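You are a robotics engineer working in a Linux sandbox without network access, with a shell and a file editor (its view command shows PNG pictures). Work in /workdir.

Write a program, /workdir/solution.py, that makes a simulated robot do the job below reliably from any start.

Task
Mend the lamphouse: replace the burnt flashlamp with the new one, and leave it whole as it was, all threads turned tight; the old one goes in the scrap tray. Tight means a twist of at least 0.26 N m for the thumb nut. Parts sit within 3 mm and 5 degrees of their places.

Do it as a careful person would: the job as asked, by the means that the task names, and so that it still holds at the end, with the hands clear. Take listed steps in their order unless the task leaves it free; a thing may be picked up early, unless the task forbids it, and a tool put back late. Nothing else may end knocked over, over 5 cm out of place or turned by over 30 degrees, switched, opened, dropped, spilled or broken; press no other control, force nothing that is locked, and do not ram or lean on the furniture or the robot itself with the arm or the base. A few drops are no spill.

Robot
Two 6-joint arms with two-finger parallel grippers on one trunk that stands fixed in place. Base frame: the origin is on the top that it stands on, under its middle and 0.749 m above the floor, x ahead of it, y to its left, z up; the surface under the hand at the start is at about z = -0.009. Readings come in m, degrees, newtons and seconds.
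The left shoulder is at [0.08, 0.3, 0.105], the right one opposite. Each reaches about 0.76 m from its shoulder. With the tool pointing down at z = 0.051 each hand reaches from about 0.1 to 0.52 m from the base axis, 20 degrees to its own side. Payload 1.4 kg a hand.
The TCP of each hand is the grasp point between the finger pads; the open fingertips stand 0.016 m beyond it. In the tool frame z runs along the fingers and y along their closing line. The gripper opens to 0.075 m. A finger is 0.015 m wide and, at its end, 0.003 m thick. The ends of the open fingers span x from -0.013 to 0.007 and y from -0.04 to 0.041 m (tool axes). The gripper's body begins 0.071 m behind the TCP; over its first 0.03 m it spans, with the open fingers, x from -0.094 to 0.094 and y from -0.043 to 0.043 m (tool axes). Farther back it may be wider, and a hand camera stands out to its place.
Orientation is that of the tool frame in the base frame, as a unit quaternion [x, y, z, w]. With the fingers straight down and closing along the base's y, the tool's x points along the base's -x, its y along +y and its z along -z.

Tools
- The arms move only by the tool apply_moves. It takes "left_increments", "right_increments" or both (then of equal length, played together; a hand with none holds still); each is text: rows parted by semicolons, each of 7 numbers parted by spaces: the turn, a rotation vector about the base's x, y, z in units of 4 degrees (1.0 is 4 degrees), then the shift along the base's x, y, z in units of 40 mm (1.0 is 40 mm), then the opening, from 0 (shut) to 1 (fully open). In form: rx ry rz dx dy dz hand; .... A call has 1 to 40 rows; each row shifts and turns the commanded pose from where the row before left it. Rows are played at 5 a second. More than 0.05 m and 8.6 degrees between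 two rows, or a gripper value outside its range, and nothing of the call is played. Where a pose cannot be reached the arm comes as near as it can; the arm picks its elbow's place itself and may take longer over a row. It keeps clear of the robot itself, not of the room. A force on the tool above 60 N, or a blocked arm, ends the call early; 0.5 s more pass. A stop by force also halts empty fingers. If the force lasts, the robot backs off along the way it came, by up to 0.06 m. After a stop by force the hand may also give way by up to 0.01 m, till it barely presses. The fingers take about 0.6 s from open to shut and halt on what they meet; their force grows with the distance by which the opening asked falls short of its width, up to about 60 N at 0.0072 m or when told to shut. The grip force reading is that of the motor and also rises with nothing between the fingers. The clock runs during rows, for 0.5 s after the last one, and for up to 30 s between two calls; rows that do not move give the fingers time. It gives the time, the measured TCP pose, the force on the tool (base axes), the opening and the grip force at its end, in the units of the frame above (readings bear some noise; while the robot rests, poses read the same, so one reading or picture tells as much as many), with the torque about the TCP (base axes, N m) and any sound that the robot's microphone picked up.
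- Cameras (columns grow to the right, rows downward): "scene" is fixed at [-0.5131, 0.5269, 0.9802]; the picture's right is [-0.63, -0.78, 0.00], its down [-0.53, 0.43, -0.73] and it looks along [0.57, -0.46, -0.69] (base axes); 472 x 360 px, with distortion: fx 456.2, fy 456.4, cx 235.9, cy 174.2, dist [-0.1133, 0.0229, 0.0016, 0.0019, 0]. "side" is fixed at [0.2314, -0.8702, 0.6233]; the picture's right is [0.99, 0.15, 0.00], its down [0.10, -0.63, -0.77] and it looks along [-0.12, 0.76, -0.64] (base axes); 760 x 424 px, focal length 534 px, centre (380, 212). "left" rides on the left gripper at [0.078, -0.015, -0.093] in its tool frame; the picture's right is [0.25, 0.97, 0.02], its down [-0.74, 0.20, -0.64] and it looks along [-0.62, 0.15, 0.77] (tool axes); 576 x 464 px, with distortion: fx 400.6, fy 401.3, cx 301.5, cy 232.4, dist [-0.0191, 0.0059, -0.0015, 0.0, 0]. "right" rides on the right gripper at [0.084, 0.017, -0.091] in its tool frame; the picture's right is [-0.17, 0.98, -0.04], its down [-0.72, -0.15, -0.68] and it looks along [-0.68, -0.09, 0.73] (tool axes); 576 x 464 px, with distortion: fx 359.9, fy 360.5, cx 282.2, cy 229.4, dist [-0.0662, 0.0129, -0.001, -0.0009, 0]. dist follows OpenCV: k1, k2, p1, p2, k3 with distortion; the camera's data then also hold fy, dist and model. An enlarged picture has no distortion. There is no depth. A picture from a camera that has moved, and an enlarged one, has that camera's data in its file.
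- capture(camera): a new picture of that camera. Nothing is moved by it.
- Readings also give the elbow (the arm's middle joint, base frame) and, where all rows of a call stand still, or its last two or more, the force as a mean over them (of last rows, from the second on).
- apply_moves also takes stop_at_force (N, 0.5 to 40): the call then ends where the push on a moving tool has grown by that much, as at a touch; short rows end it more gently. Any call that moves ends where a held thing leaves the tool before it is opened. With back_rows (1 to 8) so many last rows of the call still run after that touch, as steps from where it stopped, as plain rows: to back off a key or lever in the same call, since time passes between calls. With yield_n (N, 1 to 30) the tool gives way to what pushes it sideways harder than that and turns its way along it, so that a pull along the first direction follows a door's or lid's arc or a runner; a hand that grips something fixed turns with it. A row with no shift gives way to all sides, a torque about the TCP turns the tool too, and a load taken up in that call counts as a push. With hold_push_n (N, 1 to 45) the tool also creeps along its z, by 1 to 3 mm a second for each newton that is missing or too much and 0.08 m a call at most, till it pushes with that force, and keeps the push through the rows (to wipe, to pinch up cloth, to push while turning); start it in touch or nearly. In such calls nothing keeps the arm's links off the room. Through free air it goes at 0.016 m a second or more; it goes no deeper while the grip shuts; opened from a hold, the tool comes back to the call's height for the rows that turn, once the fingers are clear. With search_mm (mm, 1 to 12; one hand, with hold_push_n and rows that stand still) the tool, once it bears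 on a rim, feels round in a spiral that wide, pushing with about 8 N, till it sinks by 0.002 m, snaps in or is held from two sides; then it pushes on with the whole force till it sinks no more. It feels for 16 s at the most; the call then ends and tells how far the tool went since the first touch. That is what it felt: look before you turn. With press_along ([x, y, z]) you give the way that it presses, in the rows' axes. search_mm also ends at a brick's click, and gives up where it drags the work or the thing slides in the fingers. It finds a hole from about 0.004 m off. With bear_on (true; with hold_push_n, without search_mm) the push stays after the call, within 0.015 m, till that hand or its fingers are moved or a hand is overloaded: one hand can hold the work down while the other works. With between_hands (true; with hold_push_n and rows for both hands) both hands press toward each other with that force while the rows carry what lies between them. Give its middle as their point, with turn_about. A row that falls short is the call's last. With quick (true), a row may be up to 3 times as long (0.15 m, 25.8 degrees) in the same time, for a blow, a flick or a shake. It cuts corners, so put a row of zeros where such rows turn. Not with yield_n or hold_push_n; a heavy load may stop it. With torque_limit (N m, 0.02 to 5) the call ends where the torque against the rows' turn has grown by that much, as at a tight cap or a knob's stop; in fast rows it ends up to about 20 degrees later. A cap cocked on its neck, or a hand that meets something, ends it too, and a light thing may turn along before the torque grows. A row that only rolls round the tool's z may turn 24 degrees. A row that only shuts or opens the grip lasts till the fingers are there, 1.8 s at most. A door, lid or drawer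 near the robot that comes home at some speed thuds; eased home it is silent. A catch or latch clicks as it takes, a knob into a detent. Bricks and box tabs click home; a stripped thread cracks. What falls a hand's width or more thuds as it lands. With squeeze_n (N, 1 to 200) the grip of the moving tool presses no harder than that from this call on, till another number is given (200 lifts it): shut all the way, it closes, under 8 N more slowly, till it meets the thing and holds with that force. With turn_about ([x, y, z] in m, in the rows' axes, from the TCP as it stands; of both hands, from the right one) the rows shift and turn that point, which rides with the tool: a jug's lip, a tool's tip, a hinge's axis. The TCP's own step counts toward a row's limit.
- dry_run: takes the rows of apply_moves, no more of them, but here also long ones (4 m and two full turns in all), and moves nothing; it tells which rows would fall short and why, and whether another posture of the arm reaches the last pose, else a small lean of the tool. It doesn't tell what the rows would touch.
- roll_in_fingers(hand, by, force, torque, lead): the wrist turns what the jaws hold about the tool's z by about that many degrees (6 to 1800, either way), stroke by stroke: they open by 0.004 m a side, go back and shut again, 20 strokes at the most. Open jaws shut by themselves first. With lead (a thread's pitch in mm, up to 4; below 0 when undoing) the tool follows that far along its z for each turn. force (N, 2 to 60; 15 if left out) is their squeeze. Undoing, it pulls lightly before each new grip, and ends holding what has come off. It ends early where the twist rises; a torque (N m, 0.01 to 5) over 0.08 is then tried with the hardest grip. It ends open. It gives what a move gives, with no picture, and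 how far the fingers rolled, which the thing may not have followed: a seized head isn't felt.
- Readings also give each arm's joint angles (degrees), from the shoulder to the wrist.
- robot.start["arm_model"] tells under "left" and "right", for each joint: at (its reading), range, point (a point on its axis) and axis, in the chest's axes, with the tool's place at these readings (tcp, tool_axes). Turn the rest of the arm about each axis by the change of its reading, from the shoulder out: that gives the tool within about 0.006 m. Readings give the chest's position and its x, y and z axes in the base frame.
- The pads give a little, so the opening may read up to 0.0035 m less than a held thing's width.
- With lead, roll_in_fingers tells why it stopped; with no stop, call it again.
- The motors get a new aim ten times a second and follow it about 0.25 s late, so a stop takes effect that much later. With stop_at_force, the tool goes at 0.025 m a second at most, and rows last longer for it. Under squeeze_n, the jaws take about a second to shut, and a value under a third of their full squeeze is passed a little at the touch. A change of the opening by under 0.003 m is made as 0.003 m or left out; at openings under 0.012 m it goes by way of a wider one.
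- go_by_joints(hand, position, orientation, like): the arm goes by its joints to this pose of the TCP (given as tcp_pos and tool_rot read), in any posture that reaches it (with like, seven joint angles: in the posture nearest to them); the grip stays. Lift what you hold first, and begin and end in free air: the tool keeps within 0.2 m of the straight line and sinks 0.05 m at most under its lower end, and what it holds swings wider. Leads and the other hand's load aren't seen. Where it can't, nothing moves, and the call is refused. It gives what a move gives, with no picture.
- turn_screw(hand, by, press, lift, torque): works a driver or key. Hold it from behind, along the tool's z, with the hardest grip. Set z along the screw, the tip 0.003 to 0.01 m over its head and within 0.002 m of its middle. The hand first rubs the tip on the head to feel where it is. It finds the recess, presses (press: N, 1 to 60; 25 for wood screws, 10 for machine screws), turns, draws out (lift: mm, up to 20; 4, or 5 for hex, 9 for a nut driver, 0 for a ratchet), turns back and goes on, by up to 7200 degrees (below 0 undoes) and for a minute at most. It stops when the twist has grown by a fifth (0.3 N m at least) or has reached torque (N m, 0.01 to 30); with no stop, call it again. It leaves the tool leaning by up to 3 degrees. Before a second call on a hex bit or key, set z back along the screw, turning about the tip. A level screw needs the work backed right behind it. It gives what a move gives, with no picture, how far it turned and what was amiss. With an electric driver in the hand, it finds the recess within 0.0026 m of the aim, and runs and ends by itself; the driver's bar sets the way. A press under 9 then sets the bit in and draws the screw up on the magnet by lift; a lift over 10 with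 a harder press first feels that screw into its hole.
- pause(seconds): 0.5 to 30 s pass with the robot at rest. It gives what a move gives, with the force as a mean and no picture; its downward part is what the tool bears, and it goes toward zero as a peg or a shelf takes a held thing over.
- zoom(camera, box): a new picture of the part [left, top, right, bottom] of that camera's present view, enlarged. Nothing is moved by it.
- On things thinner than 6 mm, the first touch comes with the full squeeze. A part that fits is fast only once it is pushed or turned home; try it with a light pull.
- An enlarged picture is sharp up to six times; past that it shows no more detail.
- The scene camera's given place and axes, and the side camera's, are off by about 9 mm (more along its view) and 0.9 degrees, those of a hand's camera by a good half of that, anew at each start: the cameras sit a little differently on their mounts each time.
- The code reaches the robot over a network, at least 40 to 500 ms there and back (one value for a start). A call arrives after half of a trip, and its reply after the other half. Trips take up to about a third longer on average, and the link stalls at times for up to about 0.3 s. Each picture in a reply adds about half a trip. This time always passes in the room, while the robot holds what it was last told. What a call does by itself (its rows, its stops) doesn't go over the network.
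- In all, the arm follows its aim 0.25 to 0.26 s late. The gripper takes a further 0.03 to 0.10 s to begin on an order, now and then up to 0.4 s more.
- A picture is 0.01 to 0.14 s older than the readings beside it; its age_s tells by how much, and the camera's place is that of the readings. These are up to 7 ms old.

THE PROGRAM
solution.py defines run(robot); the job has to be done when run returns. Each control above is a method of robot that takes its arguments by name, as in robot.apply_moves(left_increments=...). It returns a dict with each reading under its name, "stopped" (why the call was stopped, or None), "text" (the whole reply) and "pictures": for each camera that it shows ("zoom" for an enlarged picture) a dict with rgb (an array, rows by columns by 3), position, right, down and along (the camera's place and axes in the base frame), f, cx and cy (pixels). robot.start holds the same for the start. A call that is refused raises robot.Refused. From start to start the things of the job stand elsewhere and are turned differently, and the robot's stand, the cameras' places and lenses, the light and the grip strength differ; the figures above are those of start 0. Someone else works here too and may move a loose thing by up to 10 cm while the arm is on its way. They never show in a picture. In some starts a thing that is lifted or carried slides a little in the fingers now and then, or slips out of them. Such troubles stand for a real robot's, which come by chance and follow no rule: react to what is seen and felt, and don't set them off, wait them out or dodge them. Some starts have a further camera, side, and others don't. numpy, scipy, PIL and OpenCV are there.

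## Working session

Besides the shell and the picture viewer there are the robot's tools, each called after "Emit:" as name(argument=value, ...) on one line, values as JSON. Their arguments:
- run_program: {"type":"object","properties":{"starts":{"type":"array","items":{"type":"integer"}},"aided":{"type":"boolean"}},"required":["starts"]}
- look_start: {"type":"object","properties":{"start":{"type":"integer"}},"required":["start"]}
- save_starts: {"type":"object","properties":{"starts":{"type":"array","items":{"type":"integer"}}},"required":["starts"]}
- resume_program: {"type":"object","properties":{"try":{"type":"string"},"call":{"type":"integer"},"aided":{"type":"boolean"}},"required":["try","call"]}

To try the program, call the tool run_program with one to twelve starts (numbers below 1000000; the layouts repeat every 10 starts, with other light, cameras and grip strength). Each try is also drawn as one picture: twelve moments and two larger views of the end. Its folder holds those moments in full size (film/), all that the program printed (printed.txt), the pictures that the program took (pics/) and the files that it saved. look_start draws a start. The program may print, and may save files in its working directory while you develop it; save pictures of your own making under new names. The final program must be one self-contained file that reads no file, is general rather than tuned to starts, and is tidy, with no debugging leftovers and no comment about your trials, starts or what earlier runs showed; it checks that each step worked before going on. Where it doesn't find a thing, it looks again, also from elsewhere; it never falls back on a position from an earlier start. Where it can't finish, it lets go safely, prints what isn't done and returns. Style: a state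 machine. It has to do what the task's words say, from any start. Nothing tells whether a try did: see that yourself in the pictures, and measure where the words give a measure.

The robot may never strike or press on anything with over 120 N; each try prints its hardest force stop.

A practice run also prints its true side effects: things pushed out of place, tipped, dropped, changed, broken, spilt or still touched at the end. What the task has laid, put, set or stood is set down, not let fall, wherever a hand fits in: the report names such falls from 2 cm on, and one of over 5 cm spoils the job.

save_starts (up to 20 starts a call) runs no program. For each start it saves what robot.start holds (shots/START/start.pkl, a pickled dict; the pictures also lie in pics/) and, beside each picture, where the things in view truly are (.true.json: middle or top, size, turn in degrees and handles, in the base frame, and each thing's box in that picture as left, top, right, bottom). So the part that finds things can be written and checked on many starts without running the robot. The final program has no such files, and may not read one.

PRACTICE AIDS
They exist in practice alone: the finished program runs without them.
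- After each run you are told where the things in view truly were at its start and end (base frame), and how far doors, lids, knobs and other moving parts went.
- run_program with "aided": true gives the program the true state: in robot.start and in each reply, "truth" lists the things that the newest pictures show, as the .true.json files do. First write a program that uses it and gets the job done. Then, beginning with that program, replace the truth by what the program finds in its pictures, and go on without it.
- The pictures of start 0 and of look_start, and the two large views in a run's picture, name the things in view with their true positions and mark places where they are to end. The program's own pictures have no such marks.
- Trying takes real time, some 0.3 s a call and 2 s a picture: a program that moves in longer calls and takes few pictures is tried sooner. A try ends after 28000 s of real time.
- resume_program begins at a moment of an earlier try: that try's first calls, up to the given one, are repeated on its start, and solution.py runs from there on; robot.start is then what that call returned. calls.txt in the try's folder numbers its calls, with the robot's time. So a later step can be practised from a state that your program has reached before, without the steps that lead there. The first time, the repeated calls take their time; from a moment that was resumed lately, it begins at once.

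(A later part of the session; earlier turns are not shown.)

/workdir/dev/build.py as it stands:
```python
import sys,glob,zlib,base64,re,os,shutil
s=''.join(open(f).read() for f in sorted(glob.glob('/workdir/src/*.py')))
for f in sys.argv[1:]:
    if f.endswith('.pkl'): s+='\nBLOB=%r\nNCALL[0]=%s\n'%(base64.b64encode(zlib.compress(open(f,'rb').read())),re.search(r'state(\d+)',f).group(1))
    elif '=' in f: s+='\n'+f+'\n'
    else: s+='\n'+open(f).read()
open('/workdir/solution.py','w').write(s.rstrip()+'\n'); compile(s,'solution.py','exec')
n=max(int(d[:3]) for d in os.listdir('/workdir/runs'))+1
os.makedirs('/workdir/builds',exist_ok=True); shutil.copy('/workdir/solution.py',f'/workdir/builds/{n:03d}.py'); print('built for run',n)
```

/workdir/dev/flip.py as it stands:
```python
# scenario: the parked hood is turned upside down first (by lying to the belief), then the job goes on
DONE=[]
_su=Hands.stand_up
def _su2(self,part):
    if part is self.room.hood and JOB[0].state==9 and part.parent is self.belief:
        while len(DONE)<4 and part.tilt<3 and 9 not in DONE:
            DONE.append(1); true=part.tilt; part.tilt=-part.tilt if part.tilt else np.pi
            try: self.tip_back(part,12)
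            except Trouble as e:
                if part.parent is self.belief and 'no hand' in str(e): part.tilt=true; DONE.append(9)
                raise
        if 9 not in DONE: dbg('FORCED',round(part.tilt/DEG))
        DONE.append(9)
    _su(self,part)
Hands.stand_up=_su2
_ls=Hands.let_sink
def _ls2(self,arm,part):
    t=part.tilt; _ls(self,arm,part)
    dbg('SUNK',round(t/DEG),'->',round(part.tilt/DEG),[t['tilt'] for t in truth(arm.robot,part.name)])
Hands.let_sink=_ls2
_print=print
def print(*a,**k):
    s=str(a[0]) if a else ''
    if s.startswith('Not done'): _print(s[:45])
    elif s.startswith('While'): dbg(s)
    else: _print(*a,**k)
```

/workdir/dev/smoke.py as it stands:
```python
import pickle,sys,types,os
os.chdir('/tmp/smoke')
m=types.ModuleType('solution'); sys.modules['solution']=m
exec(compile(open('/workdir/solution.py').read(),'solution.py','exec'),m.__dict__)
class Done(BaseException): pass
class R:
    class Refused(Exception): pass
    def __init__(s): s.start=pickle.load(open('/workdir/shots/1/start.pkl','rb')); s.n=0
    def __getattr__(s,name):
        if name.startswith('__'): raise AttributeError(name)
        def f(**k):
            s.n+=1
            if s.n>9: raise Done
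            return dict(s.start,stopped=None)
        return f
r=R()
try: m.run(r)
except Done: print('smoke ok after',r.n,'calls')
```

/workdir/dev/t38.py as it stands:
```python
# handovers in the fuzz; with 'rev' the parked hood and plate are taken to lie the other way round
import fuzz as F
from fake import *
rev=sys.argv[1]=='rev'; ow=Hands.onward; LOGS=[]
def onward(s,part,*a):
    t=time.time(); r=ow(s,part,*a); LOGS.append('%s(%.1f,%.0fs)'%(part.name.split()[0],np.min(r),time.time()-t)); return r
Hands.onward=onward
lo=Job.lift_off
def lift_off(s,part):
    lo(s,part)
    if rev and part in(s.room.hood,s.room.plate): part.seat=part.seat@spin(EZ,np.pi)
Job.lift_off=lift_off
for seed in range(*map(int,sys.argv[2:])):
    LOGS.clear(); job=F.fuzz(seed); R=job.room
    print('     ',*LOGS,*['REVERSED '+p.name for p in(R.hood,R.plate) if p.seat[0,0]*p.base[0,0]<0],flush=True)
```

```bash
cd /workdir; pkill -f t38.py; awk 'length>120{print FILENAME": "FNR}' src/*.py; sed -i 's/self.tip_back(part,12)/self.tip_back(part,20)/' dev/flip.py; python3 dev/build.py dev/hooks.py dev/flip.py STOP=10; python3 dev/smoke.py
```

```text
built for run 41
sim 0.0 calls 9 real 0 cpu 0
smoke ok after 10 calls
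```

Emit:
run_program(starts=[112,113,114,115,116,123], aided=true)

```text
start 112: the program ran to its end; ended at 899 s after 638 calls; force stops 0; side effects: none; picture: runs/041_start112/film.png
truly, at the start (base frame, m): lamphouse body middle [0.153, 0.0, 0.036], turned -82.0 degrees; new flashlamp middle [0.186, 0.252, 0.015], turned 129.0 degrees; reflector hood middle [0.153, 0.0, 0.044], turned -82.0 degrees; clamp plate middle [0.153, 0.0, 0.068], turned -82.0 degrees; thumb nut middle [0.14, 0.089, 0.078], turned -164.0 degrees; thumb nut middle [0.166, -0.088, 0.077], turned 45.0 degrees; scrap top [0.239, -0.321, -0.002], turned -78.0 degrees; lamp cradle middle [0.187, 0.252, 0.004], turned -51.0 degrees; scrap tray middle [0.239, -0.321, 0.007], turned -78.0 degrees; leaflet middle [0.353, -0.034, 0.127], turned -81.0 degrees; leaflet middle [0.541, 0.052, 0.127], turned 99.0 degrees; yellow coax plug middle [0.252, -0.712, 0.001], turned -81.0 degrees; cage parts tray middle [0.443, 0.607, 0.012], turned -112.0 degrees; yellow coax plug middle [0.26, -0.763, 0.001], turned -81.0 degrees; white flat box left lid wing middle [0.677, 0.206, -0.005], turned to 0.0 degrees (shut 90.0, open 0.0); yellow coax lead middle [0.154, -0.754, -0.003]
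truly, at the end (base frame, m): lamphouse body middle [0.152, 0.0, 0.036], turned -82.0 degrees; new flashlamp middle [0.152, -0.001, 0.044], turned 98.0 degrees; reflector hood middle [0.153, -0.001, 0.044], turned -82.0 degrees; clamp plate middle [0.399, -0.352, 0.003], turned -134.0 degrees; thumb nut middle [0.304, 0.338, 0.002], turned 109.0 degrees; thumb nut middle [0.166, -0.177, 0.002], turned 73.0 degrees; burnt flashlamp middle [0.242, -0.321, 0.004], turned -78.0 degrees; scrap top [0.236, -0.323, -0.002], turned -78.0 degrees; leaflet middle [0.353, -0.034, 0.127], turned -81.0 degrees; scrap tray middle [0.236, -0.323, 0.007], turned -78.0 degrees; lamp cradle middle [0.185, 0.251, 0.004], turned -50.0 degrees; yellow coax plug middle [0.252, -0.712, 0.001], turned -81.0 degrees; yellow coax lead middle [0.154, -0.754, -0.003]; yellow coax plug middle [0.26, -0.763, 0.001], turned -81.0 degrees; leaflet middle [0.541, 0.052, 0.127], turned 99.0 degrees
truly, parts that move: white flat box left lid wing turns from 90 (shut) to 0 (open) degrees: 0 at the start, 0 to 0 on the way, 0 at the end; white flat box left front ear turns from 90 (shut) to 0 (open) degrees: -0 at the start, -0 to -0 on the way, -0 at the end
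sim 898.6 calls 638 real 968 cpu 67

start 113: the program ran to its end; ended at 1227 s after 780 calls; force stops 0; side effects: none; picture: runs/041_start113/film.png
truly, at the start (base frame, m): lamphouse body middle [0.16, 0.123, 0.04], turned -100.0 degrees; new flashlamp middle [0.212, 0.374, 0.018], turned 72.0 degrees; reflector hood middle [0.16, 0.123, 0.048], turned -100.0 degrees; clamp plate middle [0.16, 0.123, 0.073], turned -100.0 degrees; thumb nut middle [0.175, 0.213, 0.082], turned 171.0 degrees; thumb nut middle [0.145, 0.033, 0.08], turned -100.0 degrees; scrap top [0.18, -0.135, 0.0], turned -96.0 degrees; lamp cradle middle [0.213, 0.374, 0.007], turned -108.0 degrees; leaflet middle [0.389, 0.102, 0.129], turned -101.0 degrees; scrap tray middle [0.18, -0.135, 0.01], turned -96.0 degrees; leaflet middle [0.595, 0.117, 0.129], turned 79.0 degrees; white flat box left front ear middle [0.703, -0.098, -0.002], turned to -0.0 degrees (shut 90.0, open 0.0); white tray middle [0.67, -0.544, 0.011], turned 52.0 degrees; grating case middle [0.774, -0.256, 0.011], turned -160.0 degrees; yellow coax plug middle [0.057, -0.498, 0.003], turned -101.0 degrees; white flat box inner wall middle [0.792, -0.174, -0.002], turned to 0.0 degrees (shut 90.0, open 0.0)
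truly, at the end (base frame, m): lamphouse body middle [0.16, 0.123, 0.04], turned -100.0 degrees; new flashlamp middle [0.16, 0.123, 0.048], turned -100.0 degrees; reflector hood middle [0.161, 0.124, 0.048], turned -100.0 degrees; clamp plate middle [0.398, 0.412, 0.006], turned 20.0 degrees; thumb nut middle [0.247, 0.111, 0.005], turned -127.0 degrees; thumb nut middle [0.317, 0.454, 0.005], turned 2.0 degrees; burnt flashlamp middle [0.181, -0.135, 0.007], turned -96.0 degrees; scrap top [0.179, -0.134, 0.0], turned -96.0 degrees; lamp cradle middle [0.212, 0.374, 0.007], turned -107.0 degrees; leaflet middle [0.389, 0.102, 0.129], turned -101.0 degrees; scrap tray middle [0.179, -0.134, 0.01], turned -96.0 degrees; leaflet middle [0.595, 0.117, 0.129], turned 79.0 degrees
truly, parts that move: white flat box left front ear turns from 90 (shut) to 0 (open) degrees: -0 at the start, -0 to -0 on the way, -0 at the end; white flat box inner wall turns from 90 (shut) to 0 (open) degrees: 0 at the start, 0 to 0 on the way, 0 at the end
sim 1226.7 calls 780 real 1303 cpu 80

start 114: the program ran to its end; ended at 1013 s after 741 calls; force stops 0; side effects: none; picture: runs/041_start114/film.png
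truly, at the start (base frame, m): 
truly, at the end (base frame, m): lamphouse body middle [0.217, 0.112, 0.035], turned -97.0 degrees; new flashlamp middle [0.218, 0.112, 0.042], turned -97.0 degrees; reflector hood middle [0.217, 0.112, 0.042], turned -96.0 degrees; clamp plate middle [0.426, 0.337, 0.005], turned 20.0 degrees; thumb nut middle [0.217, 0.35, 0.004], turned 132.0 degrees; thumb nut middle [0.385, 0.401, 0.004], turned 88.0 degrees; burnt flashlamp middle [0.187, -0.207, 0.006], turned -94.0 degrees; leaflet middle [0.389, 0.035, 0.129], turned -100.0 degrees; lamp cradle middle [0.275, 0.338, 0.006], turned -102.0 degrees; scrap tray middle [0.189, -0.206, 0.009], turned -94.0 degrees; leaflet middle [0.594, 0.057, 0.129], turned 80.0 degrees
truly, parts that move: white flat box left front ear turns from 90 (shut) to 0 (open) degrees: -0 at the start, -0 to -0 on the way, -0 at the end
sim 1012.5 calls 741 real 1096 cpu 93

start 115: the program ran to its end; ended at 1178 s after 856 calls; force stops 0; side effects: none; picture: runs/041_start115/film.png
truly, at the start (base frame, m): lamphouse body middle [0.186, 0.088, 0.034], turned -91.0 degrees; new flashlamp middle [0.187, 0.361, 0.015], turned 99.0 degrees; reflector hood middle [0.186, 0.089, 0.041], turned -91.0 degrees; clamp plate middle [0.186, 0.089, 0.063], turned -91.0 degrees; thumb nut middle [0.188, 0.169, 0.069], turned -91.0 degrees; thumb nut middle [0.185, 0.008, 0.07], turned 151.0 degrees; scrap top [0.206, -0.189, 0.0], turned -92.0 degrees; lamp cradle middle [0.187, 0.361, 0.005], turned -81.0 degrees; scrap tray middle [0.206, -0.189, 0.01], turned -92.0 degrees; leaflet middle [0.378, 0.084, 0.128], turned -92.0 degrees; leaflet middle [0.579, 0.13, 0.128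], turned 88.0 degrees; yellow coax plug middle [0.144, -0.561, 0.003], turned -92.0 degrees; white flat box left front ear middle [0.72, -0.065, -0.003], turned to -0.0 degrees (shut 90.0, open 0.0); white tray middle [0.765, -0.458, 0.011], turned 88.0 degrees
truly, at the end (base frame, m): lamphouse body middle [0.186, 0.088, 0.034], turned -91.0 degrees; new flashlamp middle [0.186, 0.089, 0.041], turned -91.0 degrees; reflector hood middle [0.187, 0.088, 0.041], turned -91.0 degrees; clamp plate middle [0.341, 0.387, 0.004], turned 16.0 degrees; thumb nut middle [0.256, 0.293, 0.003], turned 165.0 degrees; thumb nut middle [0.227, 0.248, 0.003], turned -117.0 degrees; burnt flashlamp middle [0.209, -0.183, 0.006], turned -93.0 degrees; scrap top [0.206, -0.189, 0.0], turned -92.0 degrees; leaflet middle [0.378, 0.084, 0.128], turned -92.0 degrees; yellow coax plug middle [0.144, -0.561, 0.003], turned -92.0 degrees; yellow coax plug middle [0.142, -0.613, 0.003], turned -92.0 degrees; yellow coax lead middle [0.04, -0.583, -0.002]; lamp cradle middle [0.183, 0.36, 0.005], turned -81.0 degrees; scrap tray middle [0.206, -0.189, 0.01], turned -92.0 degrees; leaflet middle [0.579, 0.13, 0.128], turned 88.0 degrees
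truly, parts that move: white flat box left front ear turns from 90 (shut) to 0 (open) degrees: -0 at the start, -0 to -0 on the way, -0 at the end
sim 1177.6 calls 856 real 1266 cpu 116

start 116: the program ran to its end; ended at 1253 s after 809 calls; force stops 0; side effects: none; picture: runs/041_start116/film.png
truly, at the start (base frame, m): lamphouse body middle [0.231, 0.127, 0.038], turned -105.0 degrees; new flashlamp middle [0.25, 0.413, 0.016], turned 79.0 degrees; reflector hood middle [0.231, 0.127, 0.046], turned -105.0 degrees; clamp plate middle [0.231, 0.127, 0.071], turned -105.0 degrees; thumb nut middle [0.254, 0.215, 0.078], turned -105.0 degrees; thumb nut middle [0.208, 0.039, 0.079], turned -126.0 degrees; scrap top [0.189, -0.157, -0.001], turned -94.0 degrees; lamp cradle middle [0.251, 0.412, 0.006], turned -101.0 degrees; leaflet middle [0.395, 0.089, 0.127], turned -101.0 degrees; scrap tray middle [0.189, -0.157, 0.009], turned -94.0 degrees; leaflet middle [0.6, 0.105, 0.127], turned 79.0 degrees; white flat box left front ear middle [0.71, -0.109, -0.004], turned to -0.0 degrees (shut 90.0, open 0.0); grating case middle [0.783, -0.252, 0.008], turned 172.0 degrees; yellow coax plug middle [0.067, -0.513, 0.002], turned -101.0 degrees; white tray middle [0.742, -0.517, 0.011], turned 112.0 degrees; white flat box inner wall middle [0.799, -0.185, -0.004], turned to 0.0 degrees (shut 90.0, open 0.0)
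truly, at the end (base frame, m): lamphouse body middle [0.231, 0.127, 0.038], turned -105.0 degrees; new flashlamp middle [0.231, 0.127, 0.046], turned -105.0 degrees; reflector hood middle [0.231, 0.127, 0.046], turned -104.0 degrees; clamp plate middle [0.405, 0.395, 0.004], turned 21.0 degrees; thumb nut middle [0.258, 0.291, 0.003], turned -11.0 degrees; thumb nut middle [0.335, 0.458, 0.003], turned 103.0 degrees; scrap top [0.185, -0.156, -0.001], turned -95.0 degrees; leaflet middle [0.395, 0.089, 0.127], turned -101.0 degrees; lamp cradle middle [0.251, 0.412, 0.006], turned -101.0 degrees; scrap tray middle [0.185, -0.156, 0.009], turned -95.0 degrees; leaflet middle [0.6, 0.105, 0.127], turned 79.0 degrees
truly, parts that move: white flat box left front ear turns from 90 (shut) to 0 (open) degrees: -0 at the start, -0 to -0 on the way, -0 at the end; white flat box inner wall turns from 90 (shut) to 0 (open) degrees: 0 at the start, 0 to 0 on the way, 0 at the end
sim 1252.0 calls 809 real 1259 cpu 88

start 123: the program ran to its end; ended at 1045 s after 684 calls; force stops 0; side effects: none; picture: runs/041_start123/film.png
truly, at the start (base frame, m): lamphouse body middle [0.16, 0.123, 0.04], turned -100.0 degrees; new flashlamp middle [0.212, 0.374, 0.018], turned 72.0 degrees; reflector hood middle [0.16, 0.123, 0.048], turned -100.0 degrees; clamp plate middle [0.16, 0.123, 0.073], turned -100.0 degrees; thumb nut middle [0.175, 0.213, 0.082], turned 171.0 degrees; thumb nut middle [0.145, 0.033, 0.08], turned -100.0 degrees; scrap top [0.18, -0.135, 0.0], turned -96.0 degrees; lamp cradle middle [0.213, 0.374, 0.007], turned -108.0 degrees; leaflet middle [0.389, 0.102, 0.129], turned -101.0 degrees; scrap tray middle [0.18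, -0.135, 0.01], turned -96.0 degrees; leaflet middle [0.595, 0.117, 0.129], turned 79.0 degrees; white flat box left front ear middle [0.703, -0.098, -0.002], turned to -0.0 degrees (shut 90.0, open 0.0); white tray middle [0.67, -0.544, 0.011], turned 52.0 degrees; grating case middle [0.774, -0.256, 0.011], turned -160.0 degrees; yellow coax plug middle [0.057, -0.498, 0.003], turned -101.0 degrees; white flat box inner wall middle [0.792, -0.174, -0.002], turned to 0.0 degrees (shut 90.0, open 0.0)
truly, at the end (base frame, m): lamphouse body middle [0.16, 0.123, 0.04], turned -100.0 degrees; new flashlamp middle [0.16, 0.123, 0.048], turned -99.0 degrees; reflector hood middle [0.161, 0.122, 0.048], turned -100.0 degrees; clamp plate middle [0.365, 0.408, 0.006], turned 41.0 degrees; thumb nut middle [0.427, 0.384, 0.005], turned 149.0 degrees; thumb nut middle [0.301, 0.441, 0.005], turned 42.0 degrees; burnt flashlamp middle [0.179, -0.135, 0.007], turned -96.0 degrees; scrap top [0.178, -0.134, 0.0], turned -97.0 degrees; lamp cradle middle [0.212, 0.374, 0.007], turned -108.0 degrees; leaflet middle [0.389, 0.102, 0.129], turned -101.0 degrees; scrap tray middle [0.178, -0.134, 0.01], turned -97.0 degrees; leaflet middle [0.595, 0.117, 0.129], turned 79.0 degrees
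truly, parts that move: white flat box left front ear turns from 90 (shut) to 0 (open) degrees: -0 at the start, -0 to -0 on the way, -0 at the end; white flat box inner wall turns from 90 (shut) to 0 (open) degrees: 0 at the start, 0 to 0 on the way, 0 at the end
sim 1044.2 calls 684 real 1119 cpu 97
```

```bash
cd /workdir; python3 dev/build.py; python3 dev/smoke.py; cp solution.py builds/final_v8.py; rm -rf src_v8; cp -r src src_v8; grep -nE 'dbg|truth|open\(' solution.py | head; wc solution.py
```

```text
built for run 42
smoke ok after 10 calls
  2486  14591 123171 solution.py
```

```bash
cd /workdir; sed -n 1,140p solution.py; grep -nE 'start [0-9]|run [0-9]|trial|tried|earlier|practice|STOP|hook' solution.py | head -20
```

```text
"""Replaces the burnt flashlamp in the lamphouse.

Job, at the end of this file, is the state machine. Its steps use Eyes, which fit models of the things to the
pictures, Hands and Spanner, which carry parts and turn nuts, and Room, which finds free ways for the arms.
"""

import cv2
import numpy as np
from scipy import ndimage
from scipy.sparse.csgraph import dijkstra
from scipy.spatial import ConvexHull
from scipy.spatial.distance import cdist
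from scipy.spatial.transform import Rotation

MM = 0.001
DEG = np.pi / 180
TURN = 2 * np.pi
EX, EY, EZ = np.eye(3)


class Trouble(Exception):
    """A step did not work out."""


# ----------------------------------------------------------------------------- rigid motions
# Poses are 4 x 4 matrices. These functions also take stacks of their arguments.

def rot(v):
    v = np.asarray(v, float)
    return Rotation.from_rotvec(v.reshape(-1, 3)).as_matrix().reshape(v.shape + (3,))


def rotvec(R):
    w = np.stack([R[..., 2, 1] - R[..., 1, 2], R[..., 0, 2] - R[..., 2, 0], R[..., 1, 0] - R[..., 0, 1]], -1)
    return unit(w) * np.arctan2(norm(w), R[..., 0, 0] + R[..., 1, 1] + R[..., 2, 2] - 1)[..., None]


def pose(p=(0, 0, 0), R=np.eye(3)):
    T = np.zeros(np.broadcast_shapes(np.shape(p)[:-1], R.shape[:-2]) + (4, 4))
    T[..., :3, :3], T[..., :3, 3], T[..., 3, 3] = R, p, 1
    return T


def inv(T):
    R = T[..., :3, :3].swapaxes(-1, -2)
    return pose(-(R @ T[..., :3, 3:])[..., 0], R)


def nudge(d):
    """The pose that shifts by d[:3] and turns by d[3:]."""
    return pose(d[..., :3], rot(d[..., 3:]))


def offset(A, B):
    """The d for which A @ nudge(d) is B."""
    D = inv(A) @ B
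    return np.concatenate([D[..., :3, 3], rotvec(D)], -1)


def apply(T, points):
    return np.asarray(points) @ T[..., :3, :3].swapaxes(-1, -2) + (T[..., None, :3, 3] if T.ndim > 2 else T[:3, 3])


def spin(axis, angle):
    return pose(R=rot(np.multiply.outer(angle, axis)))


def flat(p, yaw):
    return pose(p) @ spin(EZ, yaw)


def downward(p, yaw):
    """A tool pose that points down, with its camera toward yaw."""
    return flat(p, yaw) @ spin(EX, np.pi)


def raised(T, height):
    return pose(np.multiply.outer(height, EZ)) @ T


def spun_like(T, axis, model):
    """T, turned about its own axis so that it lies as much like the model as it can."""
    first = np.roll(axis, 1)
    second, D = np.cross(axis, first), (inv(T) @ model)[:3, :3]
    return T @ spin(axis, np.arctan2(second @ D @ first - first @ D @ second, first @ D @ first + second @ D @ second))


def between(A, B, shift, turn=7 * DEG):
    """Poses along the straight way from A to B, without A."""
    d = offset(A, B)
    count = int(max(norm(d[:3]) / shift, norm(d[3:]) / turn)) + 1
    return A @ nudge(np.outer(np.arange(1, count + 1) / count, d))


def bearing(v):
    return np.arctan2(v[..., 1], v[..., 0])


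def wrap(angle, period=TURN):
    return (angle + period / 2) % period - period / 2


def norm(v):
    return np.linalg.norm(v, axis=-1)


def unit(v):
    return v / (norm(v)[..., None] + 1e-30)


def ramp(x, low, high):
    return np.clip((x - low) / (high - low), 0, 1)


def combinations(*choices):
    """One column for each list of choices, with a row for every way to combine them."""
    return [grid.ravel() for grid in np.meshgrid(*choices, indexing="ij")]


def spread(shift, turn):
    """Six standard deviations from millimetres and degrees, each one number or three."""
    return np.concatenate([np.ones(3) * shift * MM, np.ones(3) * turn * DEG])


# ----------------------------------------------------------------------------- shapes of things

ROOM, DARK, ORANGE, GOLD, BLUE, RED, PLAIN, HAND = range(8)


class Solid:
    """Convex pieces and points along their edges. Measures are given in millimetres."""

    def __init__(self):
        self.pieces = []
        self.rods = []
        self.corners = np.zeros((0, 3))
        self.edges = np.zeros((0, 16))

    def hull(self, corners, stuff):
        corners = np.array(corners, float) * MM
1480:        for earlier in self.vantages[arm][-3:]:
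1481:            cost += 0.6 * ramp(norm(offset(earlier, camera) * (1, 1, 1, 0.1, 0.1, 0.1)), 0.16, 0)
1632:    """Chooses grips, and takes parts from one place to another. It shuns the postures of earlier mishaps."""
```

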